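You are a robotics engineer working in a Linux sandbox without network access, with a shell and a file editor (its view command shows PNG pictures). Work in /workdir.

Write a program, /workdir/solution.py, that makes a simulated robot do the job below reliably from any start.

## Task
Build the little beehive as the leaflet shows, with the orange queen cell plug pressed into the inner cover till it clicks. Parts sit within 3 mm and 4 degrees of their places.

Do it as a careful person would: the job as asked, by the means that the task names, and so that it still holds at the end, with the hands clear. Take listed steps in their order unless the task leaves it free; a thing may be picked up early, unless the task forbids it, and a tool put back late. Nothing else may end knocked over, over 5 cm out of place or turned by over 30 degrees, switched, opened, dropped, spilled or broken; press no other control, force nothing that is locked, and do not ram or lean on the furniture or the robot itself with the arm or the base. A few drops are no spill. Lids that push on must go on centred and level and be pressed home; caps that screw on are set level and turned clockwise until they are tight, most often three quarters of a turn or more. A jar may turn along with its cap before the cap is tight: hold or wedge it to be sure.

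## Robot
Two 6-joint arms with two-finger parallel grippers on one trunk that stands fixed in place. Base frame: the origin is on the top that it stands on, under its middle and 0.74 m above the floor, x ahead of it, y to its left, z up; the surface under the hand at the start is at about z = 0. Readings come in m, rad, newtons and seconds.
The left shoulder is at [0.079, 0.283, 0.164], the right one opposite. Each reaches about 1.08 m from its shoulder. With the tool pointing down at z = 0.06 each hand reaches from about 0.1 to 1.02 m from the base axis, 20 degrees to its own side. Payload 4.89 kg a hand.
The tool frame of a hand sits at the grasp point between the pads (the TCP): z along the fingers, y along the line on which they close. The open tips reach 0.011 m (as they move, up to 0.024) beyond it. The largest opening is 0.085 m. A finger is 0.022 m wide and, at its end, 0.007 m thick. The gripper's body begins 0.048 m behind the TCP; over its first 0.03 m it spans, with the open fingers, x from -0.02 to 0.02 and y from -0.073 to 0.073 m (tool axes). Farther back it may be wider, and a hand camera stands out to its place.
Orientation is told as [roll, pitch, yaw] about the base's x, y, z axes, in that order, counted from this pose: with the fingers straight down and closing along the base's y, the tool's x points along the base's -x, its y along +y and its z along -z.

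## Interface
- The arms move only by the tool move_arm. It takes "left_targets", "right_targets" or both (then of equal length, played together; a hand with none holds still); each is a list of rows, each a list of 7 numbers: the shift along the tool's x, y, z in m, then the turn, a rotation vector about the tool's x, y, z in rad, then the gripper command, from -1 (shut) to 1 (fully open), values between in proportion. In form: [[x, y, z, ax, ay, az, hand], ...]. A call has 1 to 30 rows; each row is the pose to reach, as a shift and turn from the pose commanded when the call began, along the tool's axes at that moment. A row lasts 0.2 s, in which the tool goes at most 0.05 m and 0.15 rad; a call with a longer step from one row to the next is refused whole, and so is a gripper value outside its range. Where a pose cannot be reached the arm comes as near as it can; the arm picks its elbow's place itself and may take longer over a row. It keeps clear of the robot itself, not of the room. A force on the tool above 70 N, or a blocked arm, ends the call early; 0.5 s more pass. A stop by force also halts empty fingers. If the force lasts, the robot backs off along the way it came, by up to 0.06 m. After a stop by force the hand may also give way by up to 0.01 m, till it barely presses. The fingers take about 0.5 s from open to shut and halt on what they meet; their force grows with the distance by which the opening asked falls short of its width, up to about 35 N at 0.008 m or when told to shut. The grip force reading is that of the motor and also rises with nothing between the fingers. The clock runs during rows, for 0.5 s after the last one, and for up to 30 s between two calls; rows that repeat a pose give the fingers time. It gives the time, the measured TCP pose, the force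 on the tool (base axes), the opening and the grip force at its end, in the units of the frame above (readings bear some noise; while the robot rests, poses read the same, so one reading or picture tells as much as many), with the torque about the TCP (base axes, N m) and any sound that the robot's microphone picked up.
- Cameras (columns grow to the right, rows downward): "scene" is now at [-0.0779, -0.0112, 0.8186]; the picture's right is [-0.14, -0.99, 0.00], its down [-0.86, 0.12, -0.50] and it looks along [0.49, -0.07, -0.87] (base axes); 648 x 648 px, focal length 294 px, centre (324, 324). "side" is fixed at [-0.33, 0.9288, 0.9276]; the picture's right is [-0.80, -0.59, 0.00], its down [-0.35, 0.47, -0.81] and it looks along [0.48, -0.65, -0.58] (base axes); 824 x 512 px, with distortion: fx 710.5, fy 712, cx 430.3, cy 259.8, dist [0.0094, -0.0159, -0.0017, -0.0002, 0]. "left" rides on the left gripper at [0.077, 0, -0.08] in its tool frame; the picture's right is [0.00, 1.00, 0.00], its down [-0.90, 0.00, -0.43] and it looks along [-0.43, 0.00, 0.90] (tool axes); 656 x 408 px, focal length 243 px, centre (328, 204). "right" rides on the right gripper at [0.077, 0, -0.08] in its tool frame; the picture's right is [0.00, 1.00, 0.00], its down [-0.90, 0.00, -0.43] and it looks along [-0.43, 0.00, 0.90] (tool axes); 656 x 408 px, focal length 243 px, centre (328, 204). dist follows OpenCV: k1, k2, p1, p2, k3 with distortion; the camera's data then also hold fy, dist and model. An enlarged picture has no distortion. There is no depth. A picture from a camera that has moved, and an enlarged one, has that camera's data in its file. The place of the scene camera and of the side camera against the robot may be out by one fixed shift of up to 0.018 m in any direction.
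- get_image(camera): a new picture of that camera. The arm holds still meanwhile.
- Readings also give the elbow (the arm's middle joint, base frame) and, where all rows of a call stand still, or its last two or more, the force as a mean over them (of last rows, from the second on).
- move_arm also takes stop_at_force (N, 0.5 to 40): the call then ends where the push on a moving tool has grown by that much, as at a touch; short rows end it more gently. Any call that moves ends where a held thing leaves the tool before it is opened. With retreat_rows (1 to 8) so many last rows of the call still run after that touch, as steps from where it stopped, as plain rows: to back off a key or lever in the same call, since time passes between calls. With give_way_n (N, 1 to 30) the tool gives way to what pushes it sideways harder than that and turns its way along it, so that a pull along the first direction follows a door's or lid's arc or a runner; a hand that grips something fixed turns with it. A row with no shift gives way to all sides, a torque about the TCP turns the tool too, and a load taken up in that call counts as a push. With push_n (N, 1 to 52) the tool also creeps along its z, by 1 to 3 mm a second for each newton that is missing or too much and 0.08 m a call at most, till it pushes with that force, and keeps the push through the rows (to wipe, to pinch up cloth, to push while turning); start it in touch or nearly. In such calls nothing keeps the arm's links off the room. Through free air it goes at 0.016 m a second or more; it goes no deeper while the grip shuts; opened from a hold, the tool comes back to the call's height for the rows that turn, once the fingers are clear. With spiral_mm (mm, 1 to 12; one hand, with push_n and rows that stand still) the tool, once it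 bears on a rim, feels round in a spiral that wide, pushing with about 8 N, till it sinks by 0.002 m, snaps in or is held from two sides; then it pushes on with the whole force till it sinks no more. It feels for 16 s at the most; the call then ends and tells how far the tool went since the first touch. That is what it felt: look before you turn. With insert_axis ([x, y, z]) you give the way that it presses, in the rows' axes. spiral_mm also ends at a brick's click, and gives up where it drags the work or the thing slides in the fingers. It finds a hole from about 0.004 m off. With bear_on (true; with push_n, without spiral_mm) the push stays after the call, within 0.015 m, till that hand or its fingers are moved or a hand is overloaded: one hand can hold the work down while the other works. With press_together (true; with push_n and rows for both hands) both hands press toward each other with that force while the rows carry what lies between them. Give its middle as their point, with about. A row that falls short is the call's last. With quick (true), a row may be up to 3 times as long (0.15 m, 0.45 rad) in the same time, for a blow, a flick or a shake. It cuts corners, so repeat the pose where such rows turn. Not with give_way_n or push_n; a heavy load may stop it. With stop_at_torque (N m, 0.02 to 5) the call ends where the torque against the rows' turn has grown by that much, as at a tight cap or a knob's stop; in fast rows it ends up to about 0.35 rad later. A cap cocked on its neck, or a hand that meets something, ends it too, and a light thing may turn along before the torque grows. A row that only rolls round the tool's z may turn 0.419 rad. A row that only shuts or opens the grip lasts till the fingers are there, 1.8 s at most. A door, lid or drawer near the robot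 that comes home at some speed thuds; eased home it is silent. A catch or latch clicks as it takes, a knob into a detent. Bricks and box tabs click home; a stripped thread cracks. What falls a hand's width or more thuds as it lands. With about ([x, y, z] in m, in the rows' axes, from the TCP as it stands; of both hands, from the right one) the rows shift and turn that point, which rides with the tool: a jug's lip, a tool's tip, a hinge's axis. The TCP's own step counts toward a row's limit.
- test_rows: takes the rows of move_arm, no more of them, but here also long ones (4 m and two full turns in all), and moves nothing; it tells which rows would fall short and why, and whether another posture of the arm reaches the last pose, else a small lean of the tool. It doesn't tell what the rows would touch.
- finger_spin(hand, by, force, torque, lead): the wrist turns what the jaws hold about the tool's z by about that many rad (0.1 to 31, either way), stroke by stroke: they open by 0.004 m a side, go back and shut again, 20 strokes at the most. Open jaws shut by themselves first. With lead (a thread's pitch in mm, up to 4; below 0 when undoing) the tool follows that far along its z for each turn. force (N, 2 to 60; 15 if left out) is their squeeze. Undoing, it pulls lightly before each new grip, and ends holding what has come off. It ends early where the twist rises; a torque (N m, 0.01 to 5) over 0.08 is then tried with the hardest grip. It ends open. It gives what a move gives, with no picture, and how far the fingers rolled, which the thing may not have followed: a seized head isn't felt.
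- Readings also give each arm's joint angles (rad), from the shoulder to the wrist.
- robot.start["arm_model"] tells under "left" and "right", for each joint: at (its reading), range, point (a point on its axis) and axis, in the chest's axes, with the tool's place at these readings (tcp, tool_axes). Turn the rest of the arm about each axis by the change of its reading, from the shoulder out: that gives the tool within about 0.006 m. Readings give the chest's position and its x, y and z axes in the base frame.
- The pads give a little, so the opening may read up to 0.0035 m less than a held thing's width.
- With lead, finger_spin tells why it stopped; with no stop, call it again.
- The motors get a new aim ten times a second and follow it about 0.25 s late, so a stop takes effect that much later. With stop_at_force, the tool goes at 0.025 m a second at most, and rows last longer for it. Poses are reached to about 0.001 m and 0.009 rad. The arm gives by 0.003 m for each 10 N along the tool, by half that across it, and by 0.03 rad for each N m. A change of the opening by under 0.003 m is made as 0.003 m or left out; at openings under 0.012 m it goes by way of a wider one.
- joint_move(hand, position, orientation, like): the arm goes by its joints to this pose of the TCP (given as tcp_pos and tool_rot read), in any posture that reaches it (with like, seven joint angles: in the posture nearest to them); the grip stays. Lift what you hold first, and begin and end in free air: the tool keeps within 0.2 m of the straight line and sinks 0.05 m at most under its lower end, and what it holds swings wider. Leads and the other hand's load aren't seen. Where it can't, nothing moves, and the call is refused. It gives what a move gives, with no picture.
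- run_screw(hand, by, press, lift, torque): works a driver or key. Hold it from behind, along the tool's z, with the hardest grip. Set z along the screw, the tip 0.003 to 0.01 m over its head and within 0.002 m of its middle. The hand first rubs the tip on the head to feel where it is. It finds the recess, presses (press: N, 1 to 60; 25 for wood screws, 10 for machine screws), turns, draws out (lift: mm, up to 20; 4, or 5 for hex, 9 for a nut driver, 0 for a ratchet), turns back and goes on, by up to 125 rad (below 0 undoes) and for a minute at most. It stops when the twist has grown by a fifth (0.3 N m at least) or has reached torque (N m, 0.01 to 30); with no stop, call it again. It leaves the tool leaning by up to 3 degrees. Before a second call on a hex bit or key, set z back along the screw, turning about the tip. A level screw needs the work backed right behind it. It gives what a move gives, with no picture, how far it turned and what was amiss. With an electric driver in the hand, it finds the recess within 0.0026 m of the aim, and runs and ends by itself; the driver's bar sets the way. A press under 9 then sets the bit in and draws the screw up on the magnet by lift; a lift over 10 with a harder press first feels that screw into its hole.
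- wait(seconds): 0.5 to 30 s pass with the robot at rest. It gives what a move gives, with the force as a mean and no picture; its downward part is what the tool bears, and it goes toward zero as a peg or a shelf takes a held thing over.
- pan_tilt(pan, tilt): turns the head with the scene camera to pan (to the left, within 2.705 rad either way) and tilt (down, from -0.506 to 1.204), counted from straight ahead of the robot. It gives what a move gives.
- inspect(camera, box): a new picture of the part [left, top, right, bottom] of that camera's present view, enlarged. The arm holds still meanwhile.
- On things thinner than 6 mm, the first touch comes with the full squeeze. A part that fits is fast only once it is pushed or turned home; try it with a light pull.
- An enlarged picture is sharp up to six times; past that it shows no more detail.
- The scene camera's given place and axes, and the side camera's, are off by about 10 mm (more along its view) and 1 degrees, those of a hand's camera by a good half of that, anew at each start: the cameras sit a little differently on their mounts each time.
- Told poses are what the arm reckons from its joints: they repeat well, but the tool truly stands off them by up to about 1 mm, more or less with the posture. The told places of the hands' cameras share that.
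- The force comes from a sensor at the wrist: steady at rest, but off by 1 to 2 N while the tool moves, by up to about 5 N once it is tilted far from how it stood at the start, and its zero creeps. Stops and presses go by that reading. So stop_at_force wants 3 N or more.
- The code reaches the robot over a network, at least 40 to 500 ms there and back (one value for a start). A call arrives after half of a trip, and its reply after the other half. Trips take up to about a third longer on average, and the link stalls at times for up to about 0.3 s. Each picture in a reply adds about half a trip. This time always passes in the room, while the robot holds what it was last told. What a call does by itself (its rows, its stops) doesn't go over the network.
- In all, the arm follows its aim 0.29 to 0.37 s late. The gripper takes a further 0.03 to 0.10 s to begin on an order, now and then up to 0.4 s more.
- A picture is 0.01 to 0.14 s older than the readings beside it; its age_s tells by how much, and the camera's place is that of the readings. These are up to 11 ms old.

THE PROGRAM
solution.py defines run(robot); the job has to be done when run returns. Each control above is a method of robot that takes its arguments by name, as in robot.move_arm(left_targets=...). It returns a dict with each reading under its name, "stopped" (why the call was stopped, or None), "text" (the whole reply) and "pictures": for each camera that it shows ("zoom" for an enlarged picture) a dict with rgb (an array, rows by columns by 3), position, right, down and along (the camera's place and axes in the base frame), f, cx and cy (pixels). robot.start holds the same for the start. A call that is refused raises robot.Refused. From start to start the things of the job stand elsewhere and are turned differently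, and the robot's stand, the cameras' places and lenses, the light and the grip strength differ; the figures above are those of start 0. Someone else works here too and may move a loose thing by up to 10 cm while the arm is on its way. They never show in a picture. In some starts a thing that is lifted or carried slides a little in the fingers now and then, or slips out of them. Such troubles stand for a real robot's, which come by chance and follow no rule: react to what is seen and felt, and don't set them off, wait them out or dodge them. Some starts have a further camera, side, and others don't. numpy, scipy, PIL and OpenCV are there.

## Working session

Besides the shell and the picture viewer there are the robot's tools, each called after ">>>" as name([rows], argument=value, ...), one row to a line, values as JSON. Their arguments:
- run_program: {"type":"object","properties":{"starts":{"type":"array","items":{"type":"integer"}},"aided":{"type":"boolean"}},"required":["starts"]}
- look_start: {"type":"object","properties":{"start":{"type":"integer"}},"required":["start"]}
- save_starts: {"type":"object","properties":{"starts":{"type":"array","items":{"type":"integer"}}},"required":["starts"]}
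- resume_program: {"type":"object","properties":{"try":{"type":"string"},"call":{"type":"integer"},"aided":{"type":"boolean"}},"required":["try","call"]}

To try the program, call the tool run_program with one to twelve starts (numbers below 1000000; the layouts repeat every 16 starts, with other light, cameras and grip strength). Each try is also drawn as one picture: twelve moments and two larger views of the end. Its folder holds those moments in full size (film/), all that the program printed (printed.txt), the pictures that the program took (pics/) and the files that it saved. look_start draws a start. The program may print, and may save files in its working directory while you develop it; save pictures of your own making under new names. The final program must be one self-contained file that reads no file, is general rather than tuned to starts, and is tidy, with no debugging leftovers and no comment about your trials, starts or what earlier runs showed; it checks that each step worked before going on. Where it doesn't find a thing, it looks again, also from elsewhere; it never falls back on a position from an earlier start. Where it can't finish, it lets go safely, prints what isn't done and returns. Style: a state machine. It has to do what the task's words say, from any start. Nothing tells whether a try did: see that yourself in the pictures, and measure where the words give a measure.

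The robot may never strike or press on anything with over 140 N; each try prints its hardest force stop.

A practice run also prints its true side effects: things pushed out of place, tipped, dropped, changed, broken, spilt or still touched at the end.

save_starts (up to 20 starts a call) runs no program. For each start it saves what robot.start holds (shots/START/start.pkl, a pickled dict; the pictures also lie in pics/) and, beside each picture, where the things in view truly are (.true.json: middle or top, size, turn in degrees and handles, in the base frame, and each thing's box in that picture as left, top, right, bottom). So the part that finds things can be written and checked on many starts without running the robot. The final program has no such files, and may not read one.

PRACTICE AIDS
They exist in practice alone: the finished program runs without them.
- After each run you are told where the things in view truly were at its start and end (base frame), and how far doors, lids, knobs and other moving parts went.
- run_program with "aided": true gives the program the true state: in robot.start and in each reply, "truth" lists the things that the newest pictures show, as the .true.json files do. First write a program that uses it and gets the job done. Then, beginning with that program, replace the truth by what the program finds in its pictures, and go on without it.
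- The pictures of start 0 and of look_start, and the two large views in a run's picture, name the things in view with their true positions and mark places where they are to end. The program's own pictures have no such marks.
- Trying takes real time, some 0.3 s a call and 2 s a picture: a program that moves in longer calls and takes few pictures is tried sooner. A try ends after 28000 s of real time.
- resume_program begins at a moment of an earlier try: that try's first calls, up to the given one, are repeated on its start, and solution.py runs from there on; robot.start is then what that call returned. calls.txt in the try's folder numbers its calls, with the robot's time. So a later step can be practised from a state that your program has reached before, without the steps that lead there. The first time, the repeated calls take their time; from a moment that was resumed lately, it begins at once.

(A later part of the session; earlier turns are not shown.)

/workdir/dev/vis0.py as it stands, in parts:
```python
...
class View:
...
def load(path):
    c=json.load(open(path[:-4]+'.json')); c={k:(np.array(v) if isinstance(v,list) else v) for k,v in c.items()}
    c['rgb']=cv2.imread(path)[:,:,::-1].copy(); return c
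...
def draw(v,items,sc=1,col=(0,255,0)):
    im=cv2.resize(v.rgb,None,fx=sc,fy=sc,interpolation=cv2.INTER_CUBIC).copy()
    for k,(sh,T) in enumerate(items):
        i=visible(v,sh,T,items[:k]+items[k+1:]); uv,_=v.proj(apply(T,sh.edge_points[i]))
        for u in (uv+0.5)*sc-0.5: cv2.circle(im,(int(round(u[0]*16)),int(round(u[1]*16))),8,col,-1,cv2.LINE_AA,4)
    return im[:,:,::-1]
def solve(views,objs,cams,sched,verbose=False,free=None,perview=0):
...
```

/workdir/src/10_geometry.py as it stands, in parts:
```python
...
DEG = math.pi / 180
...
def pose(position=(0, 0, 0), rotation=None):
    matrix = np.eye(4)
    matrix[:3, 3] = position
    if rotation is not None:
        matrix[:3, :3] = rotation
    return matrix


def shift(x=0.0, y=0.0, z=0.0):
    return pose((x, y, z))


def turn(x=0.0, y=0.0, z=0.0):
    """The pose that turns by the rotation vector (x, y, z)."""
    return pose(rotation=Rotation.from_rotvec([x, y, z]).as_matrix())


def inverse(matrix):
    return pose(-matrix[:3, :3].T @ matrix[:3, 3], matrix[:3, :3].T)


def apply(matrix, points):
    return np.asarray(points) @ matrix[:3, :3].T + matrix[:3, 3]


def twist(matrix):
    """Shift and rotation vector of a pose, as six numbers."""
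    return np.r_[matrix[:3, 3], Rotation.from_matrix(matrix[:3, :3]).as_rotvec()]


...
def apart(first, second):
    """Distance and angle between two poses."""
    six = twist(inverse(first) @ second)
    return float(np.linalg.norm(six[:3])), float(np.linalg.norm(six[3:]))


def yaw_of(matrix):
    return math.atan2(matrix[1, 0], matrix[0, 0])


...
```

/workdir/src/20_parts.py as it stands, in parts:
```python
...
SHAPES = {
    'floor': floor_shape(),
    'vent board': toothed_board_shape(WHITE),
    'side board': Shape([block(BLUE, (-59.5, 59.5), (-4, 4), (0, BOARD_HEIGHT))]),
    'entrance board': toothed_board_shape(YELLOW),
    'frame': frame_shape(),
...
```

View /workdir/tmp/a.png

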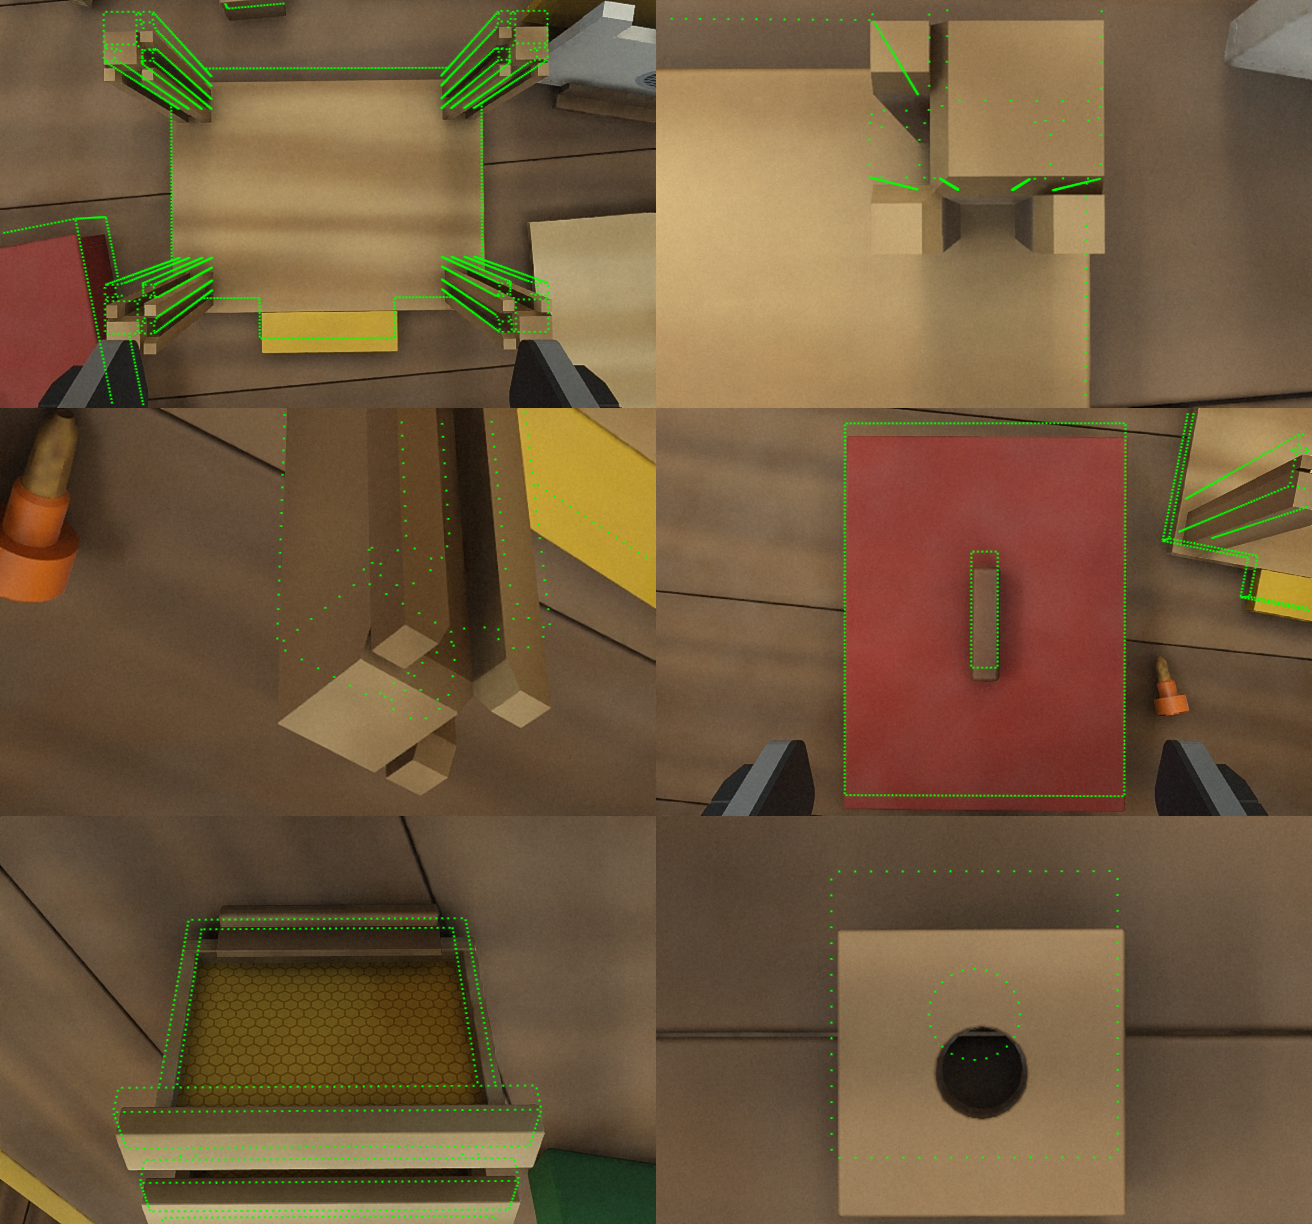

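```bash
cd /workdir; cat > dev/geo1.py <<'EOF'
for f in('src/10_geometry.py','src/20_parts.py','dev/vis0.py'): exec(open(f).read())
np.set_printoptions(precision=3,suppress=True,linewidth=200)
fs=sorted(glob.glob('runs/005_start0/pics/*zoom.png'))
V=[View(load(f),'right' if k<15 else 'left') for k,f in enumerate(fs)]
def up(x,y,z,a): return shift(x,y,z)@turn(z=a*DEG)
objs=[[SHAPES['floor'],up(0.403,0.01,0,85)@shift(y=0.015),[0,1,2,3,4,5,6,8]],
 [SHAPES['roof'],up(0.528,-0.237,0,-174),[8]],[SHAPES['cell block'],up(0.226,-0.03,0,-90),[14]]]
objs+=[[SHAPES['frame'],up(x,y,0.008,-111),[12,13]] for x,y in((0.172,-0.138),(0.156,-0.181),(0.139,-0.224))]
objs+=[[SHAPES['feeder'],up(0.272,-0.383,0,-126),[9,10,11]]]
cams={'right':shift(y=-0.0085)}
res=solve(V[:15],objs,cams,[4,2,1,0.7],True)
sc=1
ims=[draw(V[k],[(o[0],o[1]) for o in objs]) for k in(0,1,5,6,8,9,12,13)]
cv2.imwrite('tmp/a.png',np.vstack([np.hstack(ims[i:i+2]) for i in(0,2,4,6)]))
EOF
time python3 dev/geo1.py
```

```text
4 [array([389.08,  11.29,   1.02,   0.  ,  -0.  ,  85.45]), array([ 528.36, -237.35,    0.35,   -0.  ,    0.  , -174.47]), array([226.97, -29.7 ,  -0.7 ,   0.  ,   0.  , -89.99]), array([ 170.9 , -137.15,    7.54,   -0.  ,   -0.  , -111.71]), array([ 156.05, -180.  ,    7.6 ,    0.  ,    0.  , -111.04]), array([ 137.15, -222.68,    6.31,   -0.  ,   -0.  , -111.19]), array([ 274.03, -382.26,   -0.31,   -0.  ,   -0.  , -126.12])] {'right': array([-0.38, -6.46,  0.42,  0.36, -0.08,  0.07])}
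2 [array([389.17,  10.76,   1.25,   0.  ,  -0.  ,  85.46]), array([ 528.59, -237.86,    0.47,   -0.  ,    0.  , -174.47]), array([227.08, -30.2 ,  -0.49,   0.  ,   0.  , -89.97]), array([ 170.19, -136.56,    7.88,   -0.  ,   -0.  , -111.35]), array([ 155.6 , -179.96,    8.07,    0.  ,    0.  , -110.98]), array([ 136.5 , -222.45,    6.07,   -0.  ,   -0.  , -110.95]), array([ 274.89, -382.72,   -0.58,   -0.  ,   -0.  , -126.09])] {'right': array([-0.84, -6.43,  0.28,  0.34, -0.09,  0.05])}
1 [array([389.35,   9.95,   1.77,   0.  ,  -0.  ,  85.48]), array([ 528.92, -238.64,    0.83,   -0.  ,    0.  , -174.43]), array([227.32, -31.  ,  -0.19,   0.  ,   0.  , -89.95]), array([ 169.19, -136.07,    8.29,   -0.  ,   -0.  , -110.86]), array([ 154.75, -179.92,    8.33,    0.  ,    0.  , -110.96]), array([ 135.67, -222.38,    6.43,   -0.  ,   -0.  , -110.92]), array([ 275.92, -383.17,   -0.89,   -0.  ,   -0.  , -126.07])] {'right': array([-1.54, -6.28, -0.03,  0.32, -0.11,  0.02])}
0.7 [array([389.4 ,   9.69,   1.96,   0.  ,  -0.  ,  85.49]), array([ 529.05, -238.93,    0.92,   -0.  ,    0.  , -174.43]), array([227.39, -31.25,  -0.03,   0.  ,   0.  , -89.94]), array([ 168.51, -135.88,    8.39,   -0.  ,   -0.  , -110.85]), array([ 154.49, -179.9 ,    8.42,   -0.  ,    0.  , -110.95]), array([ 135.42, -222.35,    6.61,   -0.  ,   -0.  , -110.91]), array([ 276.26, -383.33,   -0.99,   -0.  ,   -0.  , -126.06])] {'right': array([-1.75, -6.22, -0.19,  0.32, -0.12,  0.01])}
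real	0m2.131s
user	0m2.831s
sys	0m0.132s
```

View /workdir/tmp/a.png

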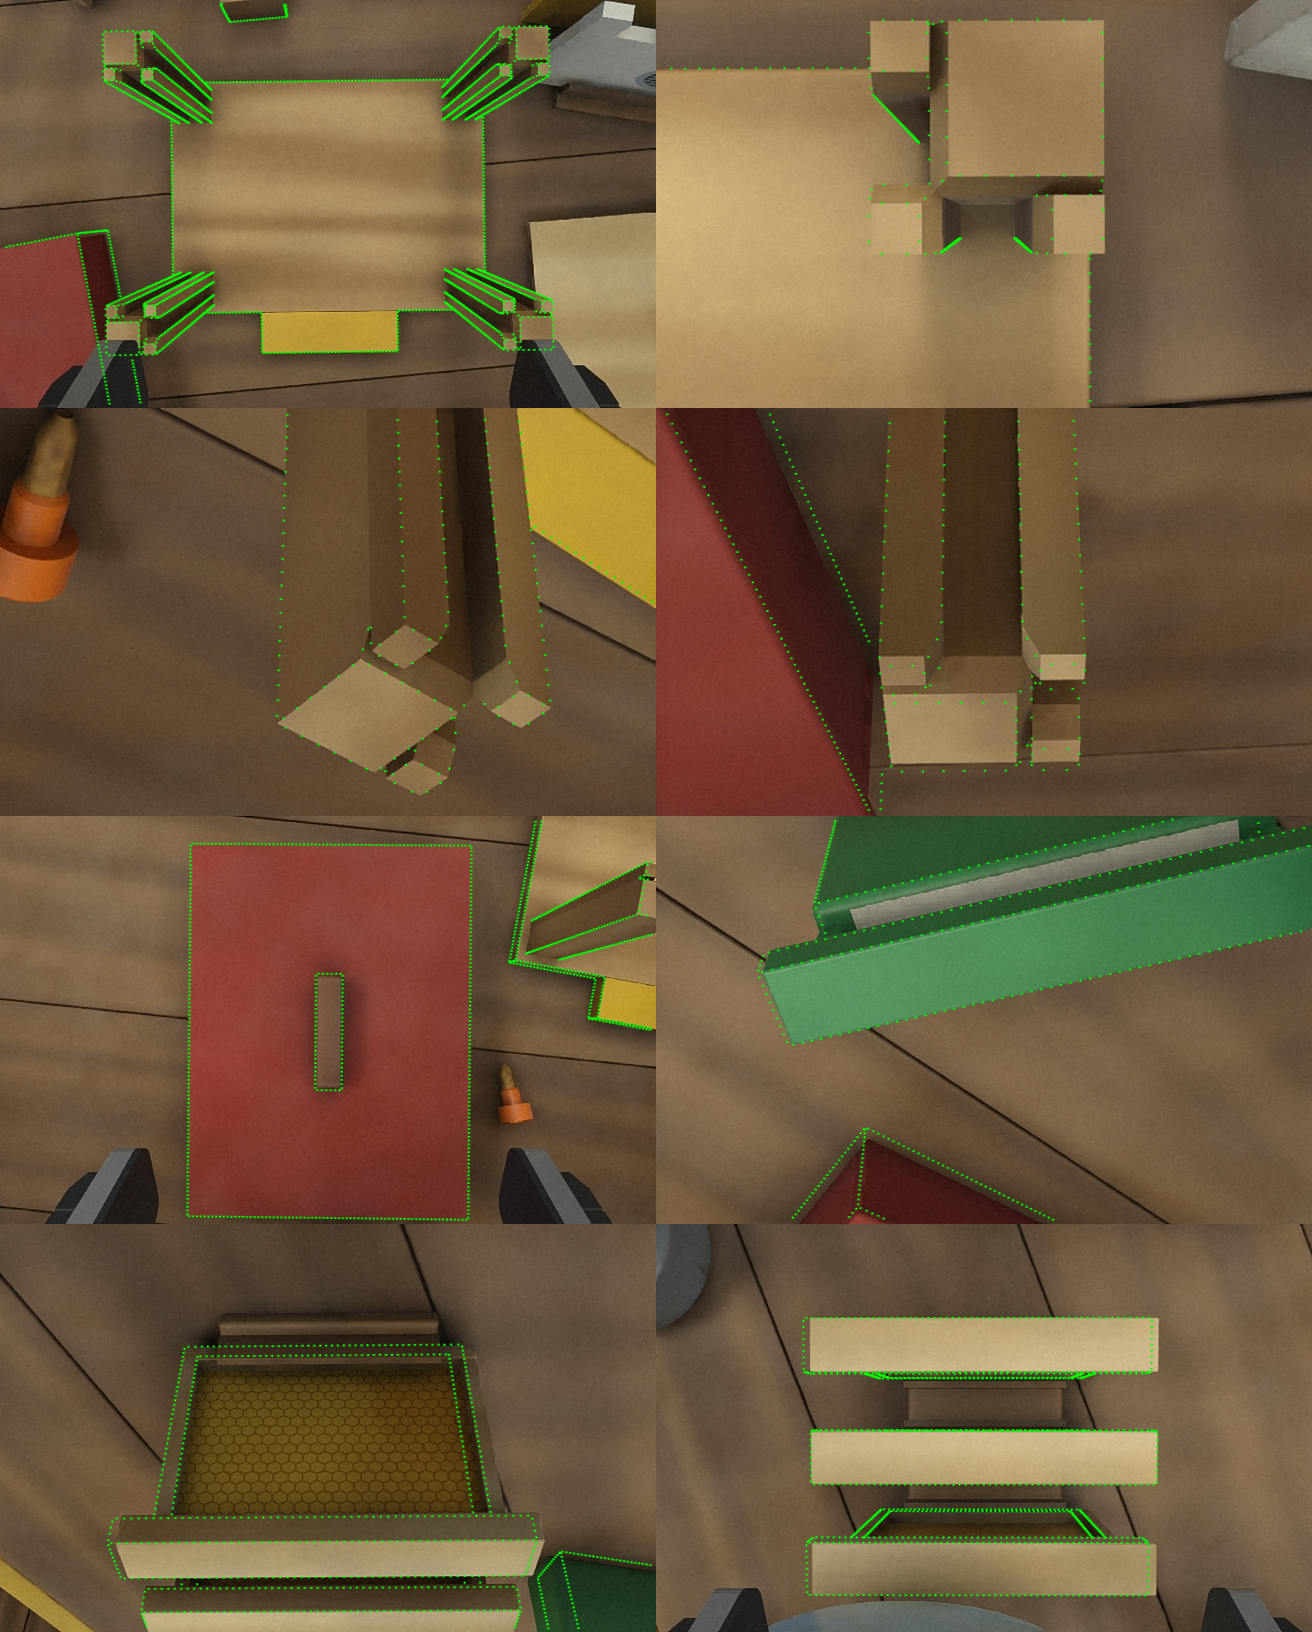

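```bash
cd /workdir; cat > dev/rec.py <<'EOF'
import pickle, time
class Rec:
    """dev only: logs every call and reply"""
    def __init__(s,robot):
        s._r=robot; s.start=robot.start; s.Refused=robot.Refused; s.log=[('start',{},s._slim(robot.start))]
    def _slim(s,r):
        d={k:v for k,v in r.items() if k!='pictures'}
        d['pictures']={n:{k:(v if k!='rgb' else cv2.imencode('.png',v)[1].tobytes()) for k,v in c.items()} for n,c in r.get('pictures',{}).items()}
        return d
    def __getattr__(s,n):
        f=getattr(s._r,n)
        def g(**kw):
            try: r=f(**kw)
            except s.Refused as e:
                s.log.append((n,kw,{'refused':str(e)})); raise
            s.log.append((n,kw,s._slim(r))); return r
        return g
    def save(s): pickle.dump(s.log,open('log.pkl','wb'))
EOF
cat > dev/aided1.py <<'EOF'
R0=np.diag([-1.,1.,-1.]); DOWN=pose(rotation=R0)
def tool(p,yaw,pitch=0): return shift(*p)@turn(z=yaw)@turn(y=pitch)@DOWN
KNOWN=('time_s','left','right','chest','head','stopped','text','truth','pictures','arm_model','taken')
class Bot:
    def __init__(s,robot):
        s.r=robot; s.last=dict(robot.start); s.g={'left':1.,'right':1.}; s.truth=[]
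    def upd(s,r):
        s.last.update(r)
        ex={k:v for k,v in r.items() if not k.startswith(KNOWN)}
        if ex or r['stopped']: print('   >>',r.get('time_s'),r['stopped'],ex)
        return r
    def T(s,h): return pose(s.last[h+'_tcp_pos'],Rotation.from_euler('xyz',s.last[h+'_tool_rot']).as_matrix()@R0)
    def go(s,h,T,w=None,step=0.045,**kw):
        if w is not None: s.g[h]=w/0.0425-1
        d=twist(inverse(s.T(h))@T)
        n=max(1,math.ceil(np.linalg.norm(d[:3])/step),math.ceil(np.linalg.norm(d[3:])/0.14))
        rows=[[float(x) for x in d*i/n]+[s.g[h]] for i in range(1,n+1)]
        r=s.upd(s.r.move_arm(**{h+'_targets':rows[:30]},**kw))
        if n>30 and not r['stopped']: return s.go(h,T,w,step,**kw)
        return r
    def fine(s,h,T,w=None):
        for k in range(3):
            s.go(h,T,w); e=apart(s.T(h),T); print('   err',k,round(e[0]*1e3,2),round(e[1]*1e3,1))
            if e[0]<0.0004 and e[1]<0.003: break
    def grip(s,h,w):
        s.g[h]=w/0.0425-1
        r=s.upd(s.r.move_arm(**{h+'_targets':[[0,0,0,0,0,0,s.g[h]]]*2})); s.say(h,'grip'); return r
    def say(s,h,t): print(t,s.last['time_s'],s.last[h+'_tcp_pos'],'F',s.last[h+'_contact_force'],'M',s.last[h+'_ft_torque'],'w',s.last[h+'_width'],s.last[h+'_finger_force'])
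    def look(s,cam,box=None):
        r=s.r.get_image(camera=cam) if box is None else s.r.inspect(camera=cam,box=[int(x) for x in box])
        s.truth=r['truth']; return r
    def zoom(s,P,size):
        c=s.r.start['pictures']['scene']; d=np.array(P)-c['position']; z=d@c['along']
        u=c['cx']+c['f']*(d@c['right'])/z; v=c['cy']+c['f']*(d@c['down'])/z; w=c['f']*size/z/2
        return s.look('scene',[u-w,v-w,u+w,v+w])
    def find(s,name,near=None):
        L=[t for t in s.truth if t['name']==name]
        if near is not None: L.sort(key=lambda t:np.linalg.norm(np.array(t['centre'])-near))
        return L[0] if L else None
def near_yaw(y,ref,per=math.pi): return y+round((ref-y)/per)*per
def pan(h,p):
    sg=1 if h=='left' else -1; d=np.array(p[:2])-[0.06,0.42*sg]
    return math.atan2(d[1],d[0])+sg*math.asin(min(1,0.134/np.linalg.norm(d)))
def main(robot):
    b=Bot(robot); b.truth=robot.start['truth']; S=list(b.truth)
    park={'left':tool([0.42,0.33,0.40],0),'right':tool([0.42,-0.33,0.40],0)}
    for h in park: b.go(h,park[h])
    def hive():
        t=b.find('hive floor'); return shift(*t['centre'][:2])@turn(z=t['yaw']*DEG)@shift(y=0.015)
    for h in park:
        b.look(h); S+=b.truth
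    H=None
    def job(h,name,near,top,depth,w0,w1,local,lyaw,seat,ax,per=math.pi):
        print('==',name)
        t=b.find(name,near) or [t for t in S if t['name']==name][-1]
        c=np.array(t['centre']); y=near_yaw(t['yaw']*DEG+ax,pan(h,c),math.pi)
        b.go(h,tool([c[0],c[1],0.31],y),w0)
        b.go(h,tool([c[0],c[1],top+0.06],y)); b.look(h)
        t=b.find(name,c); print('moved',np.array(t['centre'])-c,t); c=np.array(t['centre']); y=near_yaw(t['yaw']*DEG+ax,y)
        b.fine(h,tool([c[0],c[1],top+0.035],y)); 
        z=top-depth+0.024
        b.go(h,tool([c[0],c[1],z],y),stop_at_force=6); b.say(h,'down'); b.grip(h,0); b.look(h)
        rel=y-t['yaw']*DEG
        b.go(h,tool([c[0],c[1],z+0.03],y),step=0.01); b.say(h,'lift')
        b.go(h,tool([c[0],c[1],0.31],y)); b.say(h,'up'); b.look(h); print(b.find(name,b.T(h)[:3,3]))
        b.zoom([0.4,-0.0,0.1],0.7); H=hive(); p=apply(H,local); 
        y2=near_yaw(yaw_of(H)+lyaw+rel,pan(h,p),per)
        b.go(h,tool([p[0],p[1],0.31],y2)); b.say(h,'over'); b.look(h); t=b.find(name,b.T(h)[:3,3]); print(t)
        b.zoom(b.T(h)[:3,3]-[0,0,0.06],0.3); H=hive(); p=apply(H,local)
        hang=z-t['foot_top_z'][0] if False else z-near_z[name]
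        b.fine(h,tool([p[0],p[1],max(0.142,seat+0.006)+hang],y2)); b.look(h)
        b.go(h,tool([p[0],p[1],seat+hang-0.004],y2),step=0.01,stop_at_force=5); b.say(h,'seated; want z %.4f'%(seat+hang))
        b.grip(h,w1); T=b.T(h); b.go(h,shift(z=0.07)@T); b.look(h); print(b.find(name,p+[0,0,0.07]),b.find('hive floor'))
        T=b.T(h); T[2,3]=0.31; b.go(h,T)
    near_z={'white vent board':0.008,'blue side board':0.008,'yellow entrance board':0.008,'wax frame':0.008,'fondant feeder':0,'inner cover':0,'hive roof':0}
    b.truth=S
    job('left','white vent board',None,0.13,0.03,0.028,0.03,[0,0.067,0],0,0.014,0)
    b.truth=S;job('left','blue side board',np.array([0.5,0.3,0]),0.13,0.03,0.028,0.03,[0.097,0,0],math.pi/2,0.014,0)
    b.truth=S;job('left','blue side board',np.array([0.0,0.3,0]),0.13,0.03,0.028,0.03,[-0.097,0,0],math.pi/2,0.014,0)
    b.truth=S;job('left','yellow entrance board',None,0.13,0.03,0.028,0.03,[0,-0.067,0],0,0.014,0)
    b.go('left',park['left'])
    fr=sorted({tuple(t['centre']) for t in S if t['name']=='wax frame'},key=lambda c:-c[1])
    for c,x in zip(fr,(-0.06,-0.02,0.02)):
        b.truth=S;job('right','wax frame',np.array(c),0.108,0.016,0.04,0.032,[x,0,0],0,0.032,math.pi/2)
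    b.truth=S;job('right','fondant feeder',None,0.1,0.014,0.045,0.032,[0.06,0,0],0,0.032,math.pi/2)
    b.go('right',park['right'])
    b.truth=S;job('left','inner cover',None,0.028,0.018,0.045,0.04,[0,0,0],0,0.136,math.pi/2,2*math.pi if False else math.pi)
    b.go('left',park['left'])
    b.truth=S;job('right','hive roof',None,0.068,0.018,0.045,0.04,[0,0,0],0,0.142,0)
    b.go('right',park['right'])
def run(robot):
    r=Rec(robot)
    try: main(r)
    finally: r.save()
EOF
cat src/10_geometry.py dev/rec.py dev/aided1.py > solution.py
```

```text
(no output)
```

>>> run_program(starts=[0,2], aided=true)

```text
start 0: the program ran to its end; ended at 447 s after 257 calls; force stops 0; side effects: none; picture: runs/006_start0/film.png
truly, at the start (base frame, m): hive floor middle [0.403, 0.01, 0.068], turned 85.0 degrees; blue side board middle [0.204, 0.277, 0.069], turned -104.0 degrees; blue side board middle [0.247, 0.266, 0.069], turned -104.0 degrees; yellow entrance board middle [0.289, 0.256, 0.069], turned -104.0 degrees; white vent board middle [0.332, 0.245, 0.069], turned -104.0 degrees; wax frame middle [0.172, -0.138, 0.058], turned -111.0 degrees; wax frame middle [0.156, -0.181, 0.058], turned -111.0 degrees; wax frame middle [0.139, -0.224, 0.058], turned -111.0 degrees; fondant feeder middle [0.264, -0.376, 0.05], turned -128.0 degrees; inner cover middle [0.502, 0.266, 0.014], turned -91.0 degrees; hive roof middle [0.528, -0.237, 0.034], turned -174.0 degrees; queen cell plug middle [0.559, -0.102, 0.008], turned -126.0 degrees; beehive leaflet middle [0.708, 0.29, 0.133], turned -89.0 degrees; cell block middle [0.226, -0.03, 0.017], turned -90.0 degrees
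truly, at the end (base frame, m): hive floor middle [0.403, 0.01, 0.068], turned 85.0 degrees; blue side board middle [0.38, -0.086, 0.075], turned 175.0 degrees; blue side board middle [0.397, 0.108, 0.075], turned 175.0 degrees; yellow entrance board middle [0.455, 0.005, 0.075], turned 85.0 degrees; white vent board middle [0.322, 0.017, 0.075], turned 85.0 degrees; wax frame middle [0.384, -0.049, 0.076], turned -95.0 degrees; wax frame middle [0.386, -0.009, 0.076], turned -95.0 degrees; wax frame middle [0.39, 0.031, 0.076], turned -95.0 degrees; fondant feeder middle [0.264, -0.376, 0.05], turned -128.0 degrees; inner cover middle [0.387, 0.011, 0.15], turned -89.0 degrees; hive roof middle [0.389, 0.01, 0.182], turned -95.0 degrees; queen cell plug middle [0.559, -0.102, 0.008], turned -126.0 degrees; beehive leaflet middle [0.708, 0.29, 0.133], turned -89.0 degrees; board rack middle [0.267, 0.261, 0.013], turned -104.0 degrees
': [0.387, 0.012, 0.282], 'size': [0.218, 0.158, 0.028], 'yaw': -89.0, 'tilt': 0, 'foot_top_z': [0.267, 0.296]}
   err 0 1.82 3.3
   err 1 1.74 3.3
   err 2 1.71 4.8
   >> 396.5 stopped in row 2 (left hand): the force on the tool changed by as much as was asked; the commanded pose now lies on the row's line, as far along as the tool got {}
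seated; want z 0.1700 396.5 [0.3875, 0.0115, 0.1776] F [0.7, -0.8, -1.0] M [0.03, 0.01, 0.01] w 0.0215 34.7
grip 398.4 [0.3875, 0.0115, 0.1776] F [-0.2, -0.5, -0.1] M [0.08, -0.04, 0.01] w 0.0402 0.1
{'name': 'inner cover', 'centre': [0.387, 0.011, 0.15], 'size': [0.218, 0.158, 0.028], 'yaw': -88.0, 'tilt': 0, 'foot_top_z': [0.136, 0.164]} {'name': 'hive floor', 'centre': [0.403, 0.01, 0.068], 'size': [0.23, 0.2, 0.136], 'yaw': 85.0, 'tilt': 0, 'foot_top_z': [0.0, 0.136]}
== hive roof
moved [0. 0. 0.] {'name': 'hive roof', 'centre': [0.528, -0.237, 0.034], 'size': [0.242, 0.182, 0.068], 'yaw': -174.0, 'tilt': 0, 'foot_top_z': [0.0, 0.068]}
   err 0 0.81 1.7
   err 1 0.84 7.5
   err 2 0.81 2.6
down 417.0 [0.5285, -0.2364, 0.074] F [-0.4, -0.4, 0.0] M [0.04, -0.08, 0.01] w 0.0449 0.1
grip 419.1 [0.5284, -0.2364, 0.0742] F [-1.9, 0.0, 0.4] M [-0.14, -0.35, -0.05] w 0.0179 34.7
lift 421.8 [0.5279, -0.2375, 0.1035] F [-0.4, -0.3, -3.1] M [0.01, -0.07, -0.03] w 0.0179 34.5
up 424.1 [0.527, -0.2375, 0.3101] F [-0.3, 0.2, -3.1] M [-0.06, -0.07, -0.03] w 0.0179 34.8
{'name': 'hive roof', 'centre': [0.526, -0.238, 0.27], 'size': [0.242, 0.182, 0.068], 'yaw': -174.0, 'tilt': 0, 'foot_top_z': [0.236, 0.305]}
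over 429.0 [0.3889, 0.012, 0.3095] F [-0.4, -0.4, -2.7] M [0.04, -0.07, -0.03] w 0.0179 34.7
{'name': 'hive roof', 'centre': [0.389, 0.011, 0.269], 'size': [0.242, 0.182, 0.068], 'yaw': -95.0, 'tilt': 0, 'foot_top_z': [0.234, 0.304]}
   err 0 0.18 4.6
   err 1 0.16 4.6
   err 2 0.47 7.1
   >> 437.5 stopped in row 2 (right hand): the force on the tool changed by as much as was asked; the commanded pose now lies on the row's line, as far along as the tool got {}
seated; want z 0.2160 437.5 [0.3883, 0.0112, 0.2221] F [-0.7, -0.6, -2.0] M [0.16, -0.03, 0.01] w 0.0179 34.5
grip 439.3 [0.3883, 0.0113, 0.2222] F [-0.7, -0.2, -0.2] M [0.01, -0.1, -0.01] w 0.0406 0.0
{'name': 'hive roof', 'centre': [0.389, 0.01, 0.182], 'size': [0.242, 0.182, 0.068], 'yaw': -95.0, 'tilt': 0, 'foot_top_z': [0.148, 0.216]} {'name': 'hive floor', 'centre': [0.403, 0.01, 0.068], 'size': [0.23, 0.2, 0.136], 'yaw': 85.0, 'tilt': 0, 'foot_top_z': [0.0, 0.136]}

start 2: the program ran to its end; ended at 315 s after 258 calls; force stops 0; side effects: none; picture: runs/006_start2/film.png
truly, at the start (base frame, m): hive floor middle [0.389, 0.011, 0.068], turned -84.0 degrees; blue side board middle [0.213, 0.293, 0.069], turned -92.0 degrees; blue side board middle [0.257, 0.291, 0.069], turned -92.0 degrees; yellow entrance board middle [0.301, 0.289, 0.069], turned -92.0 degrees; white vent board middle [0.345, 0.287, 0.069], turned -92.0 degrees; wax frame middle [0.214, -0.199, 0.058], turned -96.0 degrees; wax frame middle [0.208, -0.244, 0.058], turned -96.0 degrees; wax frame middle [0.203, -0.29, 0.058], turned -96.0 degrees; fondant feeder middle [0.197, -0.42, 0.05], turned 167.0 degrees; inner cover middle [0.494, 0.328, 0.014], turned -97.0 degrees; hive roof middle [0.536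, -0.285, 0.034], turned -109.0 degrees; queen cell plug middle [0.223, 0.108, 0.008], turned 127.0 degrees; beehive leaflet middle [0.701, 0.299, 0.133], turned -90.0 degrees; board rack middle [0.279, 0.29, 0.013], turned -92.0 degrees
truly, at the end (base frame, m): hive floor middle [0.389, 0.011, 0.068], turned -84.0 degrees; blue side board middle [0.393, 0.108, 0.075], turned -174.0 degrees; blue side board middle [0.414, -0.083, 0.075], turned -174.0 degrees; yellow entrance board middle [0.337, 0.007, 0.075], turned 96.0 degrees; white vent board middle [0.471, 0.02, 0.075], turned 96.0 degrees; wax frame middle [0.396, 0.073, 0.076], turned -84.0 degrees; wax frame middle [0.403, 0.034, 0.076], turned -84.0 degrees; wax frame middle [0.276, -0.325, 0.054], turned -111.0 degrees; fondant feeder middle [0.197, -0.42, 0.05], turned 167.0 degrees; inner cover middle [0.404, 0.013, 0.15], turned -86.0 degrees; hive roof middle [0.404, 0.012, 0.182], turned -84.0 degrees; queen cell plug middle [0.223, 0.108, 0.008], turned 127.0 degrees; board rack middle [0.278, 0.29, 0.013], turned -92.0 degrees; beehive leaflet middle [0.701, 0.299, 0.133], turned -90.0 degrees
tre': [0.405, 0.012, 0.288], 'size': [0.218, 0.158, 0.028], 'yaw': -85.0, 'tilt': 0, 'foot_top_z': [0.273, 0.302]}
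   err 0 1.03 6.1
   err 1 1.1 9.0
   err 2 0.56 6.1
   >> 279.9 stopped in row 2 (left hand): the force on the tool changed by as much as was asked; the commanded pose now lies on the row's line, as far along as the tool got {}
seated; want z 0.1700 279.9 [0.4037, 0.0122, 0.1717] F [0.1, -0.1, 0.5] M [-0.04, 0.01, 0.0] w 0.0219 24.9
grip 281.3 [0.4037, 0.0122, 0.1717] F [-0.2, 0.2, 0.4] M [-0.02, -0.02, -0.01] w 0.04 0.0
{'name': 'inner cover', 'centre': [0.404, 0.012, 0.15], 'size': [0.218, 0.158, 0.028], 'yaw': -86.0, 'tilt': 0, 'foot_top_z': [0.136, 0.164]} {'name': 'hive floor', 'centre': [0.389, 0.011, 0.068], 'size': [0.23, 0.2, 0.136], 'yaw': -84.0, 'tilt': 0, 'foot_top_z': [0.0, 0.136]}
== hive roof
moved [0. 0. 0.] {'name': 'hive roof', 'centre': [0.536, -0.285, 0.034], 'size': [0.242, 0.182, 0.068], 'yaw': -109.0, 'tilt': 0, 'foot_top_z': [0.0, 0.068]}
   err 0 0.9 3.0
   err 1 0.99 7.2
   err 2 0.71 3.0
down 295.4 [0.5357, -0.2848, 0.0739] F [-1.1, 0.8, 0.0] M [-0.14, -0.16, 0.0] w 0.0448 0.1
grip 296.8 [0.5356, -0.2848, 0.074] F [-0.9, -0.6, 0.8] M [0.08, 0.06, 0.05] w 0.0181 25.0
lift 298.6 [0.5362, -0.2849, 0.1033] F [0.6, 0.3, -3.2] M [-0.05, 0.07, -0.02] w 0.0181 25.0
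up 300.3 [0.5353, -0.2849, 0.3102] F [-0.8, 0.4, -3.7] M [-0.07, -0.11, -0.02] w 0.0181 25.1
{'name': 'hive roof', 'centre': [0.535, -0.285, 0.271], 'size': [0.242, 0.182, 0.068], 'yaw': -109.0, 'tilt': 1, 'foot_top_z': [0.235, 0.306]}
over 303.3 [0.4045, 0.014, 0.3114] F [-0.1, 0.5, -3.3] M [-0.07, -0.03, -0.03] w 0.0181 25.3
{'name': 'hive roof', 'centre': [0.404, 0.014, 0.272], 'size': [0.242, 0.182, 0.068], 'yaw': -84.0, 'tilt': 0, 'foot_top_z': [0.237, 0.306]}
   err 0 0.65 3.5
   err 1 0.66 3.5
   err 2 0.68 2.5
   >> 308.3 stopped in row 1 (right hand): the force on the tool changed by as much as was asked; the commanded pose now lies on the row's line, as far along as the tool got {}
seated; want z 0.2160 308.3 [0.4038, 0.0121, 0.2216] F [-0.9, 0.0, -1.6] M [-0.09, -0.11, 0.0] w 0.0181 24.7
grip 309.6 [0.4039, 0.0121, 0.2216] F [-1.0, 0.1, -0.1] M [-0.03, -0.15, -0.02] w 0.0405 0.0
{'name': 'hive roof', 'centre': [0.404, 0.012, 0.182], 'size': [0.242, 0.182, 0.068], 'yaw': -84.0, 'tilt': 0, 'foot_top_z': [0.148, 0.216]} {'name': 'hive floor', 'centre': [0.389, 0.011, 0.068], 'size': [0.23, 0.2, 0.136], 'yaw': -84.0, 'tilt': 0, 'foot_top_z': [0.0, 0.136]}
```

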